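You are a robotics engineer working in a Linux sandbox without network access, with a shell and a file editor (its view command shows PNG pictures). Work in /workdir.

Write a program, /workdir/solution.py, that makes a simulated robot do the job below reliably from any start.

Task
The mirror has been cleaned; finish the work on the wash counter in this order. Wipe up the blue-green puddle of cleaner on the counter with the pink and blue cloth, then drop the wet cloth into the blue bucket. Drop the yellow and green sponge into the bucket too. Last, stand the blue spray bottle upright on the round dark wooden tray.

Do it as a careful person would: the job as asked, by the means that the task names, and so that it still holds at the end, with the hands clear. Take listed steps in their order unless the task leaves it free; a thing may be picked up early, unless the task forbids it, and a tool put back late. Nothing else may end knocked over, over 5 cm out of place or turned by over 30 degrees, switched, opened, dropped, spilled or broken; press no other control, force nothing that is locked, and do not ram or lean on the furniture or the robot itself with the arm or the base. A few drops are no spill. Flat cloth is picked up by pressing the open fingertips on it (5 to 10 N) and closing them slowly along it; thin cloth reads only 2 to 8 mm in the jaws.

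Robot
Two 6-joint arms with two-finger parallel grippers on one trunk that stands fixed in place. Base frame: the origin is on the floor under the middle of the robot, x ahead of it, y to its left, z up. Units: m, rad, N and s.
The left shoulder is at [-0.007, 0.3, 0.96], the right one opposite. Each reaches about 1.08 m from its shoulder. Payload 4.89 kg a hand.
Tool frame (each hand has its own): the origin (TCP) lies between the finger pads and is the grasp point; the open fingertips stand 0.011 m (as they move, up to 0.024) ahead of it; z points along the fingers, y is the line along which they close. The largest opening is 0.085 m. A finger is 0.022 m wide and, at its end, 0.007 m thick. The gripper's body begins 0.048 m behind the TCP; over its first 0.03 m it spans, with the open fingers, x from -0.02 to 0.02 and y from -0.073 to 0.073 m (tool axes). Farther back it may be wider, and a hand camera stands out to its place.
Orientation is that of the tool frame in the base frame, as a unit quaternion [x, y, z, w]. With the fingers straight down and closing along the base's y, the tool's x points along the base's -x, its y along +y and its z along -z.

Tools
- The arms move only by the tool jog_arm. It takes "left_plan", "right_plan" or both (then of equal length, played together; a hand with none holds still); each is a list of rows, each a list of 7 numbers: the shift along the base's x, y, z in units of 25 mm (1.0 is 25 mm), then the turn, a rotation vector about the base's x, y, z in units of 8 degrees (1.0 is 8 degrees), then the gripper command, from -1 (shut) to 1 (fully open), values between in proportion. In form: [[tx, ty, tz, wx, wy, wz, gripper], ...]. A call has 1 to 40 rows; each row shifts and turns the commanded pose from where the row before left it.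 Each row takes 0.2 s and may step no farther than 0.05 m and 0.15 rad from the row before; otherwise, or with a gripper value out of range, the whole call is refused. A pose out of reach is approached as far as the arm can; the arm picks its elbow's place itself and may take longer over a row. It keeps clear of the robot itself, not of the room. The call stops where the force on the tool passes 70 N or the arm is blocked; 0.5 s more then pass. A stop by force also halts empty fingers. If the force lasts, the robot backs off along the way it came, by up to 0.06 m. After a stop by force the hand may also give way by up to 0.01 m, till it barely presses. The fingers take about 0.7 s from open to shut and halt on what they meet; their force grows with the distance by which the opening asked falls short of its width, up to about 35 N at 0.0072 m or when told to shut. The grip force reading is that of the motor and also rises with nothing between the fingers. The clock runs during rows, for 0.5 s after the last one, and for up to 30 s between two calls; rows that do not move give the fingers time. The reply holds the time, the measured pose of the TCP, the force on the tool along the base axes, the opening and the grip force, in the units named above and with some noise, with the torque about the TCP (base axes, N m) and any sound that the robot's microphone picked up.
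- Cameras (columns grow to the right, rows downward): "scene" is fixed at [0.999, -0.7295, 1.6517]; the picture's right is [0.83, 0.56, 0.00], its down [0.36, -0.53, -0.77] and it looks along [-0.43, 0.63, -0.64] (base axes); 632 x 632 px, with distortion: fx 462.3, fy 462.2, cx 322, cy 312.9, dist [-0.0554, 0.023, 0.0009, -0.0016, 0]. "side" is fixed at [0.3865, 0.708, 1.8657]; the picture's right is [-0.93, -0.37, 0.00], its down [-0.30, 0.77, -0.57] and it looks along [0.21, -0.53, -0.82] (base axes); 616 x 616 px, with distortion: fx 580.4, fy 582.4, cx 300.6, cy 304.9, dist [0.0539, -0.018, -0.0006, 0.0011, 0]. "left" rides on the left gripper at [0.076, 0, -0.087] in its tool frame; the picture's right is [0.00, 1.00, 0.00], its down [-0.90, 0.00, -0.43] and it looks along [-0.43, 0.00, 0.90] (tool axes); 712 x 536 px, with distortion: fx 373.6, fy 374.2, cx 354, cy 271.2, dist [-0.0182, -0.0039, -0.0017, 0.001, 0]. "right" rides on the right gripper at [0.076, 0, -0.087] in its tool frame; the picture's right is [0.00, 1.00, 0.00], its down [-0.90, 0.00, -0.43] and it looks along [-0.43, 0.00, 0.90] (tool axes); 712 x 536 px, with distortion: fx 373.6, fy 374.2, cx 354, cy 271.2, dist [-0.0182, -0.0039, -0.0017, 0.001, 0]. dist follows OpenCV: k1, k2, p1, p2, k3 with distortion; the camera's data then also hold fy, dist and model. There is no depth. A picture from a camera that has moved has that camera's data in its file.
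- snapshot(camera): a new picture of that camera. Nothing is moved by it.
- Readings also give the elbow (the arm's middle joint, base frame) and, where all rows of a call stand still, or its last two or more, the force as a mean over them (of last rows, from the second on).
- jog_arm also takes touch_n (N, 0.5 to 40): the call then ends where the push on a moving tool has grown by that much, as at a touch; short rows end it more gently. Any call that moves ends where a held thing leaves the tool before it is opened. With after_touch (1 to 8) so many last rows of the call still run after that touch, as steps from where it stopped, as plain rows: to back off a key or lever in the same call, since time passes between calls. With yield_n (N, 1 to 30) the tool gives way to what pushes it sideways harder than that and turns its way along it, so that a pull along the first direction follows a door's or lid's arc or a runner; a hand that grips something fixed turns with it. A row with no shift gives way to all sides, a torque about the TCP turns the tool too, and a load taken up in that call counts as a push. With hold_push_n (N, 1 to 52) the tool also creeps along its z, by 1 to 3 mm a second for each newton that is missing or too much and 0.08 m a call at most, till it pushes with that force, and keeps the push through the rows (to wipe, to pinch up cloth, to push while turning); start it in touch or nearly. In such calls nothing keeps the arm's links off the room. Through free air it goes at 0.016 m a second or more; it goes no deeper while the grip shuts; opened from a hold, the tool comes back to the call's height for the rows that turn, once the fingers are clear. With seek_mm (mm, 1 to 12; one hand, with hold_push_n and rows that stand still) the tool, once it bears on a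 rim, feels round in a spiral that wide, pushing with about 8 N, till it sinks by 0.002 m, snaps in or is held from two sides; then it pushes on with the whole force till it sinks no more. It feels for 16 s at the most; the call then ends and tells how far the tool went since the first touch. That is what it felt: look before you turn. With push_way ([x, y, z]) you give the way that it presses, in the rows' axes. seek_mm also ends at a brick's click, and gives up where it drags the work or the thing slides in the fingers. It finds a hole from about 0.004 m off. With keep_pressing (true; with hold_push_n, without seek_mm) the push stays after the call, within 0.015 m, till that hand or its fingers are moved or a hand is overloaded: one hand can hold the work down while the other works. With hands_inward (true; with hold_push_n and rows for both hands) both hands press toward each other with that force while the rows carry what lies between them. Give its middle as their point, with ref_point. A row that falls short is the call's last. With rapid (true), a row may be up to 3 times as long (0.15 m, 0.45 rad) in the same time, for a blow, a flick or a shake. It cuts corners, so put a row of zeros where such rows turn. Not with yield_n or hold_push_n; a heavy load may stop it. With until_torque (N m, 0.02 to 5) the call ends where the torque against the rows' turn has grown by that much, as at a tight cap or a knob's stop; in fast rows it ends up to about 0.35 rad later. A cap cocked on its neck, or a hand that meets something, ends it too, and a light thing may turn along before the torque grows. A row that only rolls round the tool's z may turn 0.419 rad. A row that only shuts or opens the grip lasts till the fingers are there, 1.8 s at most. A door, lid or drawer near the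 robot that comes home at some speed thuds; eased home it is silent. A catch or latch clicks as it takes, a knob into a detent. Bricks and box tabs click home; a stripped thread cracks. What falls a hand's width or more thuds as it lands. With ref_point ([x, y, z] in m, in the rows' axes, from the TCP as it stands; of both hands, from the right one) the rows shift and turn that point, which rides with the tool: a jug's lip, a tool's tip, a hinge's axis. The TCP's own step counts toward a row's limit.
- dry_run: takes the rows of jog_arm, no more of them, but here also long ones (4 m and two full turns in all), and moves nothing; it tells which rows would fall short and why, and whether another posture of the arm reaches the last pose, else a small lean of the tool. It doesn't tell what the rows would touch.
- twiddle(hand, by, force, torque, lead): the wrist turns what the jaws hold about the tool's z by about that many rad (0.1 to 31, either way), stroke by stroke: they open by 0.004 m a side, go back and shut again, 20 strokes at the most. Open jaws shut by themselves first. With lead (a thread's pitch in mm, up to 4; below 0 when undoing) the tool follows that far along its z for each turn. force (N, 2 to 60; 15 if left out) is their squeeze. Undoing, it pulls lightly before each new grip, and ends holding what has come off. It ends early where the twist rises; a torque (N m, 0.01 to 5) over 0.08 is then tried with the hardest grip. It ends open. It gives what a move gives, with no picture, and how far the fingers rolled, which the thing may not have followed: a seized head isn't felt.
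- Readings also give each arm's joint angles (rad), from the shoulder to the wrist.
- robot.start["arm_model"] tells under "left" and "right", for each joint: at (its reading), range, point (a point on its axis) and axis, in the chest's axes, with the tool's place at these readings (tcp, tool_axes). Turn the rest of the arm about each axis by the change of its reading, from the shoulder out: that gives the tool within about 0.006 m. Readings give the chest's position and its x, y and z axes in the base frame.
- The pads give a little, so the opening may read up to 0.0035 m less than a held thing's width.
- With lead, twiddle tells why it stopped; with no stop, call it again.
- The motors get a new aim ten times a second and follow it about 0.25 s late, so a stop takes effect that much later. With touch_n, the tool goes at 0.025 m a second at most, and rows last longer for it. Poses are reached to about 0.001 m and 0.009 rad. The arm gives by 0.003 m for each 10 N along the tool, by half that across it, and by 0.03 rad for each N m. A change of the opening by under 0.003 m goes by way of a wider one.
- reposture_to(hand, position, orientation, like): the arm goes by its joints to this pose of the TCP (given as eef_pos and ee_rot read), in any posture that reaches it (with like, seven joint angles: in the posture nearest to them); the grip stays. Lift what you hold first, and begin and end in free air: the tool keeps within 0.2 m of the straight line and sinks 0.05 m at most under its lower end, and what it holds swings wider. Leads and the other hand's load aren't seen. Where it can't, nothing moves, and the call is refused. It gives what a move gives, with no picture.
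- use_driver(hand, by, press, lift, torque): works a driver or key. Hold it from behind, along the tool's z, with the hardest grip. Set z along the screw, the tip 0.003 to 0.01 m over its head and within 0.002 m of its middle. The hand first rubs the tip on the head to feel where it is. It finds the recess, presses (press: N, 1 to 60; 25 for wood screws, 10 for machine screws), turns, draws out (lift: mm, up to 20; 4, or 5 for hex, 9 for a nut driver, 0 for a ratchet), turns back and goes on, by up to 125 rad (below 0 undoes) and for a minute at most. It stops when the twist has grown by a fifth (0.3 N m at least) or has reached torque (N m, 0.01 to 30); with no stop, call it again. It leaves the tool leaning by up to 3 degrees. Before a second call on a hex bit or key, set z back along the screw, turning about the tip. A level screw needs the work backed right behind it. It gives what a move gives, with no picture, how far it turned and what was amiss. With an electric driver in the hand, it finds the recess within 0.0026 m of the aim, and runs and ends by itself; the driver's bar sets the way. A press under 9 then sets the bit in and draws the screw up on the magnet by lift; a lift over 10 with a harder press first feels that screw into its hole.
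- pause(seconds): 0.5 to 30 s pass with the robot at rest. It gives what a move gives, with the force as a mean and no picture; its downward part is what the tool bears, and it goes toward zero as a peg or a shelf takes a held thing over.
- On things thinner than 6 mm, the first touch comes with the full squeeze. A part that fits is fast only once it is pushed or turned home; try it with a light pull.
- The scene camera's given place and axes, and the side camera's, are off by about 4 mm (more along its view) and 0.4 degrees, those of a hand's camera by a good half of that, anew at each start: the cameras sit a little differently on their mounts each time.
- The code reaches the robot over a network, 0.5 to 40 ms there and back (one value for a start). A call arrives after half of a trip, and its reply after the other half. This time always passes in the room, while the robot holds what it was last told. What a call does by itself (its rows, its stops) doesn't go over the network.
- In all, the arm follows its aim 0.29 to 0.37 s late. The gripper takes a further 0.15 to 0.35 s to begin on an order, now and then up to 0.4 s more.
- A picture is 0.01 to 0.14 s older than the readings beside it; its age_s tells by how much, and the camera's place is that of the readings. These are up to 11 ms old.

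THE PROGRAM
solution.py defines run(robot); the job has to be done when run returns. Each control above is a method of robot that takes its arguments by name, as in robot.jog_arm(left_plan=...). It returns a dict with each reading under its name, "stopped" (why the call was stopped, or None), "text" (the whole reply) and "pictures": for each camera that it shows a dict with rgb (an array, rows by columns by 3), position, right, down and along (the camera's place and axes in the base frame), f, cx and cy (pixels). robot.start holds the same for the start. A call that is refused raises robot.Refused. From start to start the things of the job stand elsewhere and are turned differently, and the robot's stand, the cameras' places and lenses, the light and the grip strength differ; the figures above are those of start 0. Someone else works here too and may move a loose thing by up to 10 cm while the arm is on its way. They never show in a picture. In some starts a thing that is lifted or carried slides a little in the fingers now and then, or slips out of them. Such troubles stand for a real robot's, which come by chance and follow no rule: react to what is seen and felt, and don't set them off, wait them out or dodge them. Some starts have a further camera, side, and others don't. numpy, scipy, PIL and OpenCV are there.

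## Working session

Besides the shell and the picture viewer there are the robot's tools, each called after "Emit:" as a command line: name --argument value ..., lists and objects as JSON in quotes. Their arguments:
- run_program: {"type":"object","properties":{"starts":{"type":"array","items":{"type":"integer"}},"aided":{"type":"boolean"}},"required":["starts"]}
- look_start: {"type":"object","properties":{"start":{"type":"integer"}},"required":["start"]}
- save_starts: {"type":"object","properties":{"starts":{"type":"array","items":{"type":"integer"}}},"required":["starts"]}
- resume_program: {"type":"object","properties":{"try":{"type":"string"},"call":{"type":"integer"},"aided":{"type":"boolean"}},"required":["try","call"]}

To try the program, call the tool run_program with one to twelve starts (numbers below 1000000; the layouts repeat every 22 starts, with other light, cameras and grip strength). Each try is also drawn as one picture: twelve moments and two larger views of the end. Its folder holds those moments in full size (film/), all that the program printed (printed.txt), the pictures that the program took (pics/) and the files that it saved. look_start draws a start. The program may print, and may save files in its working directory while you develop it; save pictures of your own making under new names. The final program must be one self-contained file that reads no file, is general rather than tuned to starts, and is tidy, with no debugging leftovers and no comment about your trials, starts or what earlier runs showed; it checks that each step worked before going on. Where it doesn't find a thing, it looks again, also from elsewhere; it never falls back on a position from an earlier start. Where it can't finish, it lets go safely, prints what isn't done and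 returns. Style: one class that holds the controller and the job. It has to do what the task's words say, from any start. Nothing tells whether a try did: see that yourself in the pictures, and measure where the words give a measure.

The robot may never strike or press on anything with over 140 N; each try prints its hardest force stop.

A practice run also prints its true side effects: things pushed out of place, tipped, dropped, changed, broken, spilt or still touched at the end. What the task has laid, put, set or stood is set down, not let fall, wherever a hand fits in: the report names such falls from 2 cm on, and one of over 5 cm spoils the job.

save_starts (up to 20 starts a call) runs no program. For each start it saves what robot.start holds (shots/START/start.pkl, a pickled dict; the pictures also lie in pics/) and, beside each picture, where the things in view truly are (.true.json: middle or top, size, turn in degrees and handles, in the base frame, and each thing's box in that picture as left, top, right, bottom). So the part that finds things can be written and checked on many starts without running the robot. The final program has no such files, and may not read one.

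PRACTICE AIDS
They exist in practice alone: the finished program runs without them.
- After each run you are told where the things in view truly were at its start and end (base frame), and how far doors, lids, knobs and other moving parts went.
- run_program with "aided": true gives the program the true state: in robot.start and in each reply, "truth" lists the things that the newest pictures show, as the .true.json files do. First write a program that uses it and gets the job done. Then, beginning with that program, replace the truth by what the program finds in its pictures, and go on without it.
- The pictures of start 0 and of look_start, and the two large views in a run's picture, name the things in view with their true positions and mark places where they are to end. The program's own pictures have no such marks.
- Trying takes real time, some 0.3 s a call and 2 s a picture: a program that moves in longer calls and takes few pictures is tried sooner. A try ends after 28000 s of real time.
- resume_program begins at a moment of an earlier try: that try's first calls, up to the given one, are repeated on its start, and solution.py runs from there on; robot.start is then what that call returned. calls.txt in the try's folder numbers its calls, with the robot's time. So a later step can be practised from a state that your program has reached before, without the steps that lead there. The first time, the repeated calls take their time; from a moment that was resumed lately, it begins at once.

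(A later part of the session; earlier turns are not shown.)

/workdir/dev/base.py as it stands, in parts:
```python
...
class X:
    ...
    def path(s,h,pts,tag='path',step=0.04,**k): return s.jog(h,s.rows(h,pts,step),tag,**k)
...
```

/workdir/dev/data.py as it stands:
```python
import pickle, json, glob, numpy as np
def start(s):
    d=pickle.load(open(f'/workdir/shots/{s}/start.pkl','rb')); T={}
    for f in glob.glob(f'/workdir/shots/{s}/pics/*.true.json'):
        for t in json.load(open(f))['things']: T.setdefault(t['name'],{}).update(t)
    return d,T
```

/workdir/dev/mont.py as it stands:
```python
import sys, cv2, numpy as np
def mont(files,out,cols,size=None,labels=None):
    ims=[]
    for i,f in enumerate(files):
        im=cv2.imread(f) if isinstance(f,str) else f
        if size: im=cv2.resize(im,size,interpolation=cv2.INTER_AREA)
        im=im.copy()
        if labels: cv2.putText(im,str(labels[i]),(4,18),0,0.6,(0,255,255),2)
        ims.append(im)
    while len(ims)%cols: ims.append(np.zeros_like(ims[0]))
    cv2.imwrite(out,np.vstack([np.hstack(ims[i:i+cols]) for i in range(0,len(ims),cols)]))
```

View /workdir/runs/008_start15/film.png

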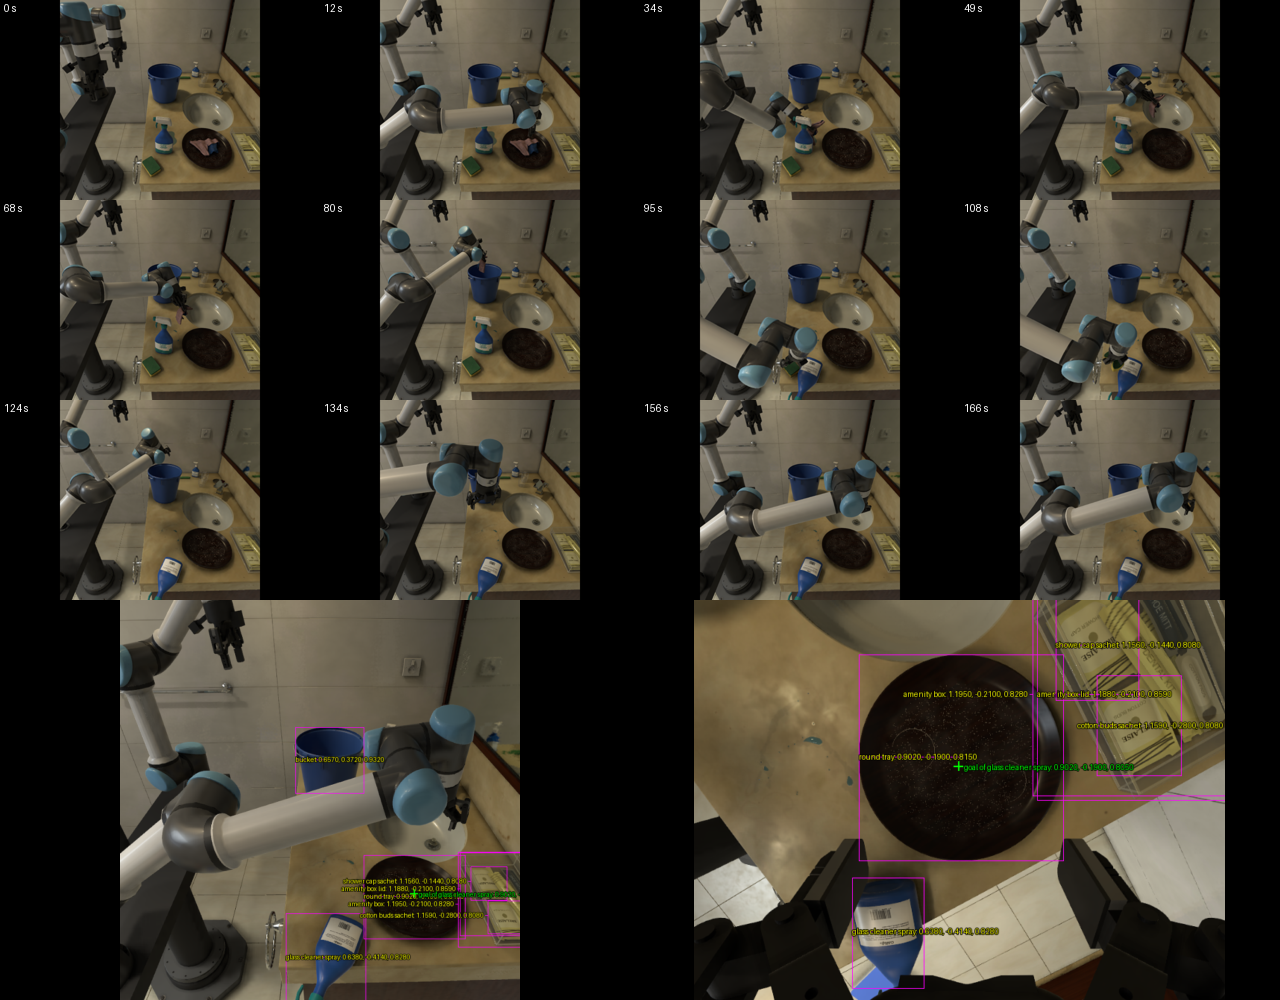

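```bash
cd /workdir && cat > dev/lg.sh <<'E'
#!/bin/bash
f=runs/$1/log.txt; [ -f $f ] || f=runs/$1/printed.txt
grep -v "round tray\|^$\|sachet\|amenity\|towel\|^    \(tray\|bucket\)" $f | sed 's/stopped in row \([0-9]*\) (right hand): the force on the tool changed.*/TOUCH \1/; s/ T=\[[^]]*\]//; s/yaw None tilt None//; s/stopped in row//' | cut -c1-200 | sed -n "${2:-1},${3:-999}p"
E
chmod +x dev/lg.sh; dev/lg.sh 008_start9 | sed -n '/^#5[0-9]/,/^#76/p'; for s in 13 16 2 1; do echo == $s; dev/lg.sh 008_start$s | grep "wet left\|sponge\|TRUE.*glass\|^    bottle\|heard\|#[0-9]* r3 " | tr '\n' '|' | sed 's/    //g; s/ t=[^w]*w=/ w=/g' | cut -c1-1900; echo; done
```

```text
#54 r19 t=93.2 (8s) [0.6245, -0.1585, 0.9642] F=[0.7, -0.6, -0.1] w=0.0854   
    bottle [ 0.652 -0.291  2.136] 0.0
    sponge [ 0.644 -0.172  1.516] 0.97
    posture [ 0.644 -0.172  0.826 -1.625  0.775  0.038] 0.021
#57 r12 t=97.8 (8s) [0.6443, -0.1376, 0.8614] F=[1.0, 0.3, -0.2] w=0.0854   
    bottle [ 0.615 -0.462  1.152] 0.0
    sponge [ 0.646 -0.162  1.506] 0.99
    posture [ 0.646 -0.162  0.826 -1.635  0.726  0.05 ] 0.023
#59 r15 t=102.3 (18s) [0.6456, -0.1625, 0.8264] F=[0.0, -1.2, -0.6] w=0.0854 {'touch_n': 4}  
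  TRUE#60 face cloth [ 0.667 -0.175  0.392] 
#61 r3 t=106.3 (26s) [0.6464, -0.1605, 0.8305] F=[0.2, 0.8, 8.9] w=0.0213   
#62 r8 t=109.1 (22s) [0.6447, -0.0693, 0.9264] F=[0.2, 0.0, -0.2] w=0.02   
#63 l1 t=109.9 (9s) [0.3407, 0.5002, 1.4197] F=[-1.0, -0.3, -0.5] w=0.0851   
    posture [ 0.588  0.334  1.035 -1.518 -0.365  0.326] 0.028
#64 r24 t=116.3 (52s) [0.5891, 0.3343, 1.1736] F=[0.7, -0.6, -0.6] w=0.0065   
  TRUE#65 sponge [0.601 0.351 1.146] 
    bottle [ 0.652 -0.291  2.328] 0.62
    posture [ 0.587  0.334  1.034 -1.429 -0.329  0.358] 0.026
#67 r9 t=120.3 (25s) [0.586, 0.333, 1.0348] F=[-0.4, 0.1, -0.9] w=0.0065   
#68 r3 t=122.5 (15s) [0.586, 0.333, 1.0348] F=[0.6, -0.9, 0.6] w=0.0853   
#69 r6 t=124.4 (14s) [0.5867, 0.3344, 1.174] F=[-0.9, 0.4, 0.6] w=0.0853   
  TRUE#70 sponge [0.507 0.356 1.162] 
#74 l15 t=129.1 (31s) [0.3791, 0.1388, 1.4194] F=[0.2, -0.5, -0.3] w=0.0851   
    posture [ 0.877 -0.117  1.106 -0.376  0.246  0.   ] 0.036
#75 r26 t=136.3 (50s) [0.6285, -0.2641, 1.1924] F=[0.5, 0.0, 0.4] w=0.0853   ['heard: thud, thud']
  TRUE#76 sponge [ 0.416 -0.278  0.016] 
    bottle [ 0.655 -0.294  2.278] 0.76
    posture [ 0.877 -0.117  1.106 -0.408  0.253  0.   ] 0.036
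#78 r6 t=140.0 (6s) [0.6448, -0.2852, 1.1094] F=[-0.4, 0.0, -0.2] w=0.0853   
    bottle [ 0.653 -0.292  2.273] 0.88
    posture [ 0.877 -0.117  1.106 -0.395  0.25   0.   ] 0.036
#80 r12 t=144.4 (9s) [0.6546, -0.2911, 1.0557] F=[-0.3, -0.5, -0.8] w=0.0853 {'touch_n': 3}  
    bottle [ 0.648 -0.284  2.188] 0.0
#82 r7 t=147.9 (8s) [0.6543, -0.2913, 1.0556] F=[-0.1, 0.4, 0.0] w=0.0244   
#83 r4 t=149.3 (4s) [0.6537, -0.2924, 1.1005] F=[0.6, -0.2, -7.7] w=0.0244   
  TRUE#84 glass cleaner spray [ 0.656 -0.297  0.98 ] yaw 131.0 tilt 1
#87 r22 t=155.1 (14s) [0.8809, -0.1162, 1.0998] F=[-1.1, 0.0, -7.7] w=0.0244   
  TRUE#88 glass cleaner spray [ 0.886 -0.117  0.972] yaw 157.0 tilt 0
#91 r16 t=158.4 (8s) [0.8818, -0.1164, 1.0682] F=[1.1, 0.0, -5.5] w=0.0244 {'touch_n': 3} TOUCH 11
#92 r7 t=161.7 (5s) [0.8819, -0.1165, 1.0678] F=[0.5, 0.1, 0.0] w=0.0852   
#93 r6 t=163.5 (4s) [0.8581, -0.1081, 1.1587] F=[0.3, -0.6, 0.3] w=0.0852   
  TRUE#94 glass cleaner spray [ 0.888 -0.118  0.94 ] yaw 157.0 tilt 0
    bottle [ 0.887 -0.117  2.737] 0.68
== 13
  TRUE#3 sponge [ 0.449 -0.273  0.816] |  TRUE#3 glass cleaner spray [ 0.583 -0.168  0.935] yaw 152.0 tilt 0|bottle [ 0.582 -0.168  2.67 ] 0.7490424866425963|sponge [ 0.453 -0.274  1.917] 0.9580766628799239|bottle [ 0.582 -0.169  2.607] 0.71|sponge [ 0.453 -0.275  1.914] 0.94|bottle [ 0.579 -0.166  2.59 ] 0.73|sponge [ 0.448 -0.274  1.928] 0.91|wet left 294 [ 0.562 -0.041  0.8  ] seen 0.9325782092772384|bottle [ 0.579 -0.165  2.603] 0.73|sponge [ 0.451 -0.275  1.88 ] 0.91|wet left 196 [ 0.554 -0.032  0.8  ] seen 0.9978425026968716|bottle [ 0.581 -0.168  2.586] 0.71|sponge [ 0.453 -0.275  1.927] 0.93|wet left 37 [ 0.539 -0.052  0.8  ] seen 1.0|bottle [ 0.583 -0.172  2.556] 0.73|sponge [ 0.453 -0.277  1.918] 0.92|#48 r3 w=0.0852   |bottle [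 0.582 -0.173  2.645] 0.79|sponge [ 0.449 -0.275  1.927] 0.97|bottle [ 0.564 -0.334  6.381] 0.0|sponge [ 0.448 -0.274  1.921] 1.0|#61 r3 w=0.0208   |  TRUE#65 sponge [0.587 0.187 1.155] |bottle [ 0.584 -0.173  2.498] 0.74|#68 r3 w=0.085   ['heard: thud']|  TRUE#70 sponge [0.586 0.191 0.849] |bottle [ 0.582 -0.169  2.65 ] 0.87|bottle [ 0.58  -0.168  2.654] 0.93|bottle [ 0.576 -0.166  2.649] 0.0|  TRUE#84 glass cleaner spray [ 0.583 -0.168  0.979] yaw 152.0 tilt 0|  TRUE#88 glass cleaner spray [ 0.847 -0.15   0.98 ] yaw 152.0 tilt 0|  TRUE#94 glass cleaner spray [ 0.847 -0.149  0.94 ] yaw 152.0 tilt 0|bottle [ 0.845 -0.15   2.66 ] 0.78|

== 16
  TRUE#3 sponge [ 0.55  -0.172  0.816] |  TRUE#3 glass cleaner spray [ 0.554 -0.299  0.935] yaw -113.0 tilt 0|bottle [ 0.55  -0.304  4.317] 0.8324676309062283|sponge [ 0.549 -0.175  0.212] 0.9362867924855064|sponge [ 0.55  -0.175  0.207] 0.94|bottle [ 0.551 -0.304  4.352] 0.8|#14 r3 w=0.0124   |sponge [ 0.551 -0.173  0.214] 0.92|bottle [ 0.554 -0.306  4.387] 0.76|wet left 347 [ 0.693 -0.029  0.8  ] seen 1.0|sponge [ 0.551 -0.173  0.229] 0.91|bottle [ 0.55  -0.301  4.28 ] 0.7|wet left 35 [ 0.627 -0.019  0.8  ] seen 1.0|sponge [ 0.55  -0.175  0.205] 0.91|bottle [ 0.548 -0.303  3.299] 0.58|wet left 0  seen 1.0|sponge [ 0.548 -0.174  0.204] 0.87|bottle [ 0.55  -0.304  4.381] 0.8|#48 r3 w=0.0852   |sponge [ 0.548 -0.175  0.21 ] 0.94|bottle [ 0.555 -0.305  2.31 ] 0.78|sponge [ 0.547 -0.174  0.208] 0.98|bottle [ 0.415 -0.445  0.   ] 0.0|#61 r3 w=0.0204   |  TRUE#65 sponge [0.668 0.316 1.158] |bottle [ 0.549 -0.304  4.354] 0.79|#69 r3 w=0.0852   ['heard: thud']|  TRUE#71 sponge [0.633 0.363 0.83 ] |bottle [ 0.551 -0.299  4.299] 0.81|bottle [ 0.443 -0.398  0.873] 0.0|bottle [ 0.417 -0.447  0.808] 0.0|  TRUE#85 glass cleaner spray [ 0.553 -0.297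  0.979] yaw -114.0 tilt 0|  TRUE#89 glass cleaner spray [ 0.898 -0.282  0.979] yaw -117.0 tilt 0|  TRUE#95 glass cleaner spray [ 0.898 -0.284  0.94 ] yaw -117.0 tilt 0|bottle [ 0.895 -0.286  4.249] 0.63|

== 2
  TRUE#3 sponge [ 0.534 -0.309  0.816] |  TRUE#3 glass cleaner spray [ 0.63  -0.307  0.935] yaw -90.0 tilt 0|bottle [ 0.629 -0.311  4.732] 0.7827872356105571|sponge [ 0.533 -0.309  0.193] 0.8735362893309546|bottle [ 0.63  -0.305  4.805] 0.73|sponge [ 0.533 -0.302  0.194] 0.87|#18 r3 w=0.0102   |bottle [ 0.627 -0.309  4.702] 0.0|sponge [ 0.534 -0.303  0.187] 0.9|wet left 46 [ 0.587 -0.071  0.8  ] seen 1.0|bottle [ 0.627 -0.306  4.706] 0.56|sponge [ 0.533 -0.303  0.195] 0.91|wet left 0  seen 1.0|bottle [ 0.627 -0.303  4.669] 0.68|sponge [ 0.532 -0.30.143] 0.79|#38 r3 w=0.0852   |bottle [ 0.61  -0.314  4.363] 0.65|sponge [ 0.531 -0.312  0.22 ] 0.98|bottle [ 0.47  -0.454  0.262] 0.0|sponge [ 0.53  -0.313  0.199] 1.0|#51 r3 w=0.0196   |  TRUE#55 sponge [0.626 0.252 1.155] |bottle [ 0.626 -0.31.62 ] 0.0|#58 r3 w=0.0853   ['heard: thud']|  TRUE#60 sponge [0.587 0.272 0.833] |bottle [ 0.63  -0.31   4.713] 0.79|bottle [ 0.462 -0.44   0.388] 0.0|bottle [ 0.788 -0.459  5.097] 0.0|  TRUE#74 glass cleaner spray [ 0.63  -0.307  0.979] yaw -90.0 tilt 0|  TRUE#78 glass cleaner spray [ 0.895 -0.191  0.98 ] yaw -121.0 tilt 0|  TRUE#84 glass cleaner spray [ 0.896 -0.192  0.94 ] yaw -121.0 tilt 0|bottle [ 0.895 -0.193  4.172] 0.76|

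== 1
  TRUE#3 sponge [ 0.507 -0.04   0.816] |  TRUE#3 glass cleaner spray [ 0.64  -0.225  0.935] yaw -6.0 tilt 0|bottle [ 0.645 -0.229  6.136] 0.7891820927793787|sponge [ 0.508 -0.043  2.029] 0.8855004442674514|bottle [ 0.642 -0.224  6.015] 0.78|sponge [ 0.511 -0.038  2.034] 0.92|bottle [ 0.642 -0.227 -0.14 ] 0.67|sponge [ 0.511 -0.039  2.048] 0.84|wet left 37 [0.65  0.042 0.8  ] seen 1.0|bottle [ 0.642 -0.226  6.131] 0.76|sponge [ 0.51  -0.038  2.035] 0.89|wet left 40 [ 0.65  -0.027  0.8  ] seen 1.0|bottle [ 0.642 -0.228  6.179] 0.68|sponge [ 0.511 -0.039  2.055] 0.85|wet left 0  seen 1.0|j=WashCounterJob(Logged(robot)); j.survey(); j.wipe_up(); j.drop_in_bucket(); j.take_sponge(); j.drop_in_bucket(); j.travel(LEFT_WATCH,hand='left'); j.stand_bottle()|
```

```bash
cd /workdir && ls runs/008_start9/pics | grep png | tr '\n' ' '; python3 - <<'E'
import sys,glob; sys.path.insert(0,'dev')
from mont import mont
P=sorted(glob.glob('runs/008_start9/pics/*.png'))
P=[p for p in P if 57<=int(p.split('/')[-1][:3])<=74]
mont(P,'view/a.png',4,(400,340),[p.split('/')[-1] for p in P])
E
```

```text
000_left.png 000_right.png 000_scene.png 000_side.png 003_right.png 004_left.png 007_right.png 008_left.png 009_scene.png 024_left.png 025_right.png 026_scene.png 027_side.png 036_left.png 037_right.png 038_scene.png 039_side.png 047_left.png 048_right.png 049_scene.png 050_side.png 055_left.png 056_scene.png 061_right.png 062_left.png 063_scene.png 064_side.png 066_right.png 067_scene.png 069_right.png 072_right.png 079_left.png 080_scene.png 085_right.png 086_left.png 087_scene.png 088_side.png 092_right.png 093_scene.png 095_right.png 098_right.png 101_right.png 102_left.png 103_scene.png 105_right.png 106_left.png 107_scene.png 111_right.png 113_left.png 114_scene.png 
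```

View /workdir/view/a.png

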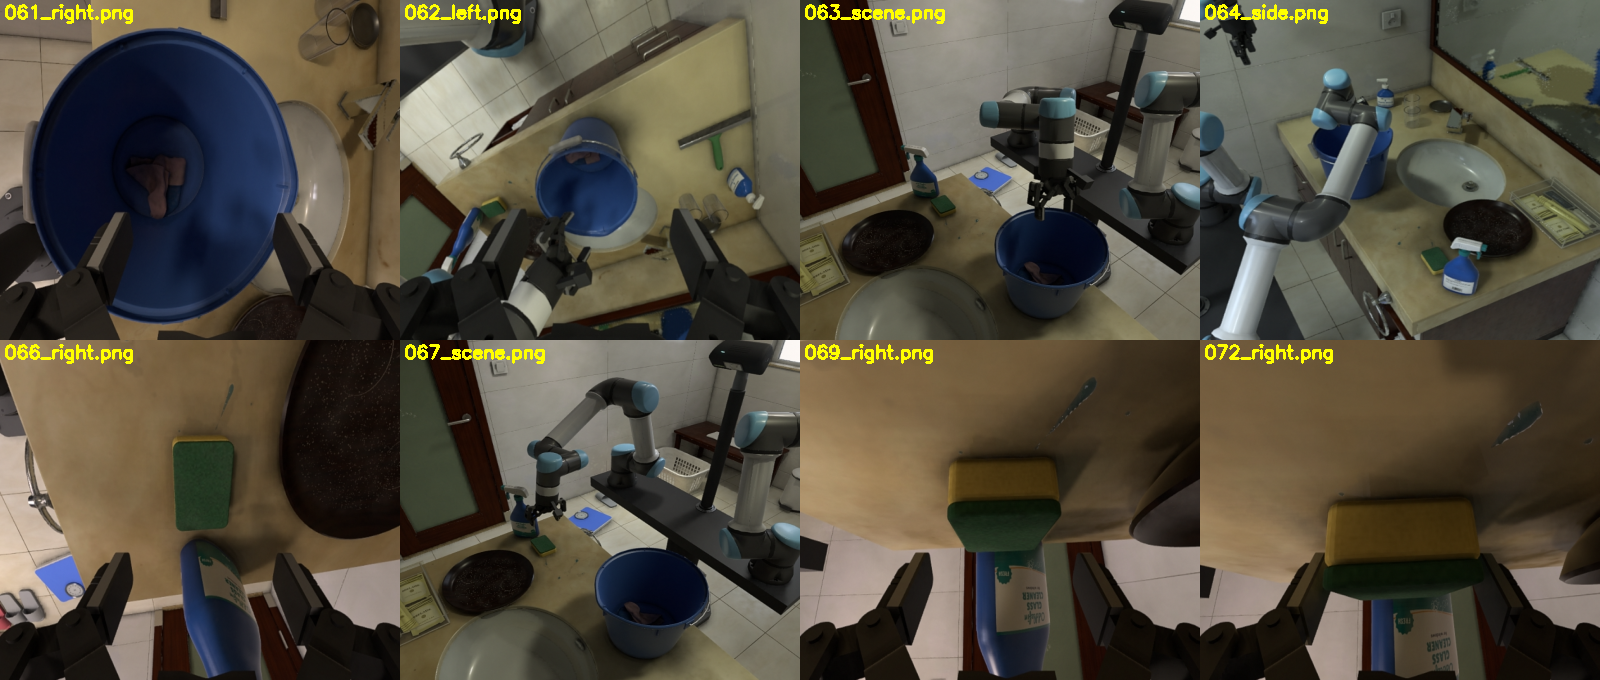

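```bash
cd /workdir && python3 - <<'E'
import sys,glob,cv2; sys.path.insert(0,'dev')
from mont import mont
P=sorted(glob.glob('runs/008_start9/pics/*.png'))
P=[p for p in P if int(p.split('/')[-1][:3]) in (79,80,85,86,87,92,95,98)]
mont(P,'view/a.png',4,(500,420),[p.split('/')[-1] for p in P])
E
sed -n 60,90p runs/008_start9/calls.txt | cut -c1-100
```

```text
60 102.3 s snapshot
61 106.3 s jog_arm
62 109.1 s jog_arm
63 109.9 s jog_arm
64 116.3 s jog_arm
65 116.3 s snapshot
66 116.5 s snapshot
67 120.3 s jog_arm
68 122.5 s jog_arm
69 124.4 s jog_arm
70 124.4 s snapshot
71 124.5 s snapshot
72 124.6 s snapshot
73 124.8 s snapshot
74 129.1 s jog_arm
75 136.3 s jog_arm
76 136.3 s snapshot
77 136.5 s snapshot
78 140.0 s jog_arm
79 140.0 s snapshot
80 144.4 s jog_arm
81 144.4 s snapshot
82 147.9 s jog_arm
83 149.3 s jog_arm
84 149.3 s snapshot
85 149.4 s snapshot
86 149.5 s snapshot
87 155.1 s jog_arm
88 155.1 s snapshot
89 155.2 s snapshot
90 155.3 s snapshot
```

View /workdir/view/a.png

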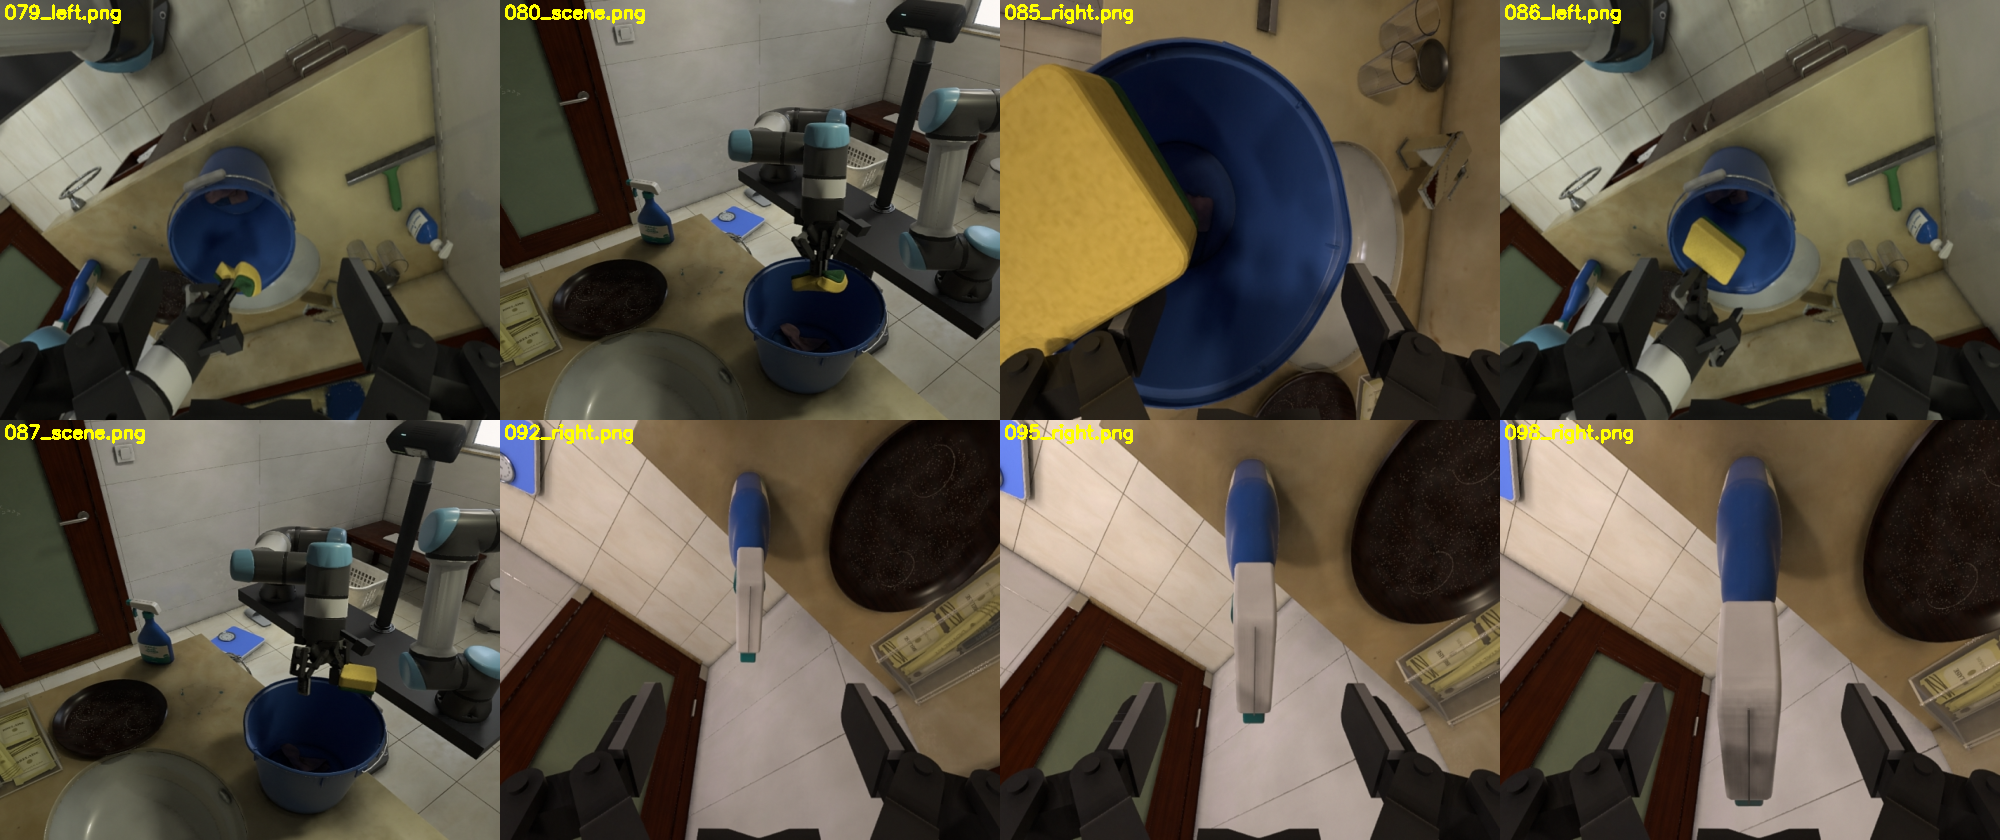

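```bash
cd /workdir && python3 - <<'E'
import sys,glob,cv2; sys.path.insert(0,'dev')
from mont import mont
from data import start
print(start(0)[0]['arm_model']['right']['range'])
Q=[]
for s in (16,2,13):
    P=sorted(glob.glob(f'runs/008_start{s}/pics/*right.png'))
    Q+=P[-6:-1]
mont(Q,'view/a.png',5,(356,268),[p.split('/')[1][4:]+' '+p.split('/')[-1][:3] for p in Q])
E
ls runs/008_start2 | head -50 | tr '\n' ' '
```

```text
[[-2.96706, 2.96706], [-1.65806, 1.95477], [0.0, 0.0], [0.03491, 2.86234], [-1.15192, 4.76475], [-2.96706, 2.96706], [-3.05433, 3.05433]]
calls.txt film film.png pics printed.txt reading_003.pkl reading_004.pkl reading_006.pkl reading_007.pkl reading_008.pkl reading_019.pkl reading_020.pkl reading_021.pkl reading_022.pkl reading_029.pkl reading_030.pkl reading_031.pkl reading_032.pkl reading_035.pkl reading_036.pkl reading_040.pkl reading_041.pkl reading_042.pkl reading_043.pkl reading_045.pkl reading_046.pkl reading_048.pkl reading_050.pkl reading_055.pkl reading_056.pkl reading_060.pkl reading_061.pkl reading_062.pkl reading_063.pkl reading_066.pkl reading_067.pkl reading_069.pkl reading_071.pkl reading_074.pkl reading_075.pkl reading_076.pkl reading_078.pkl reading_079.pkl reading_080.pkl reading_084.pkl reading_085.pkl reading_086.pkl solution.py 
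```

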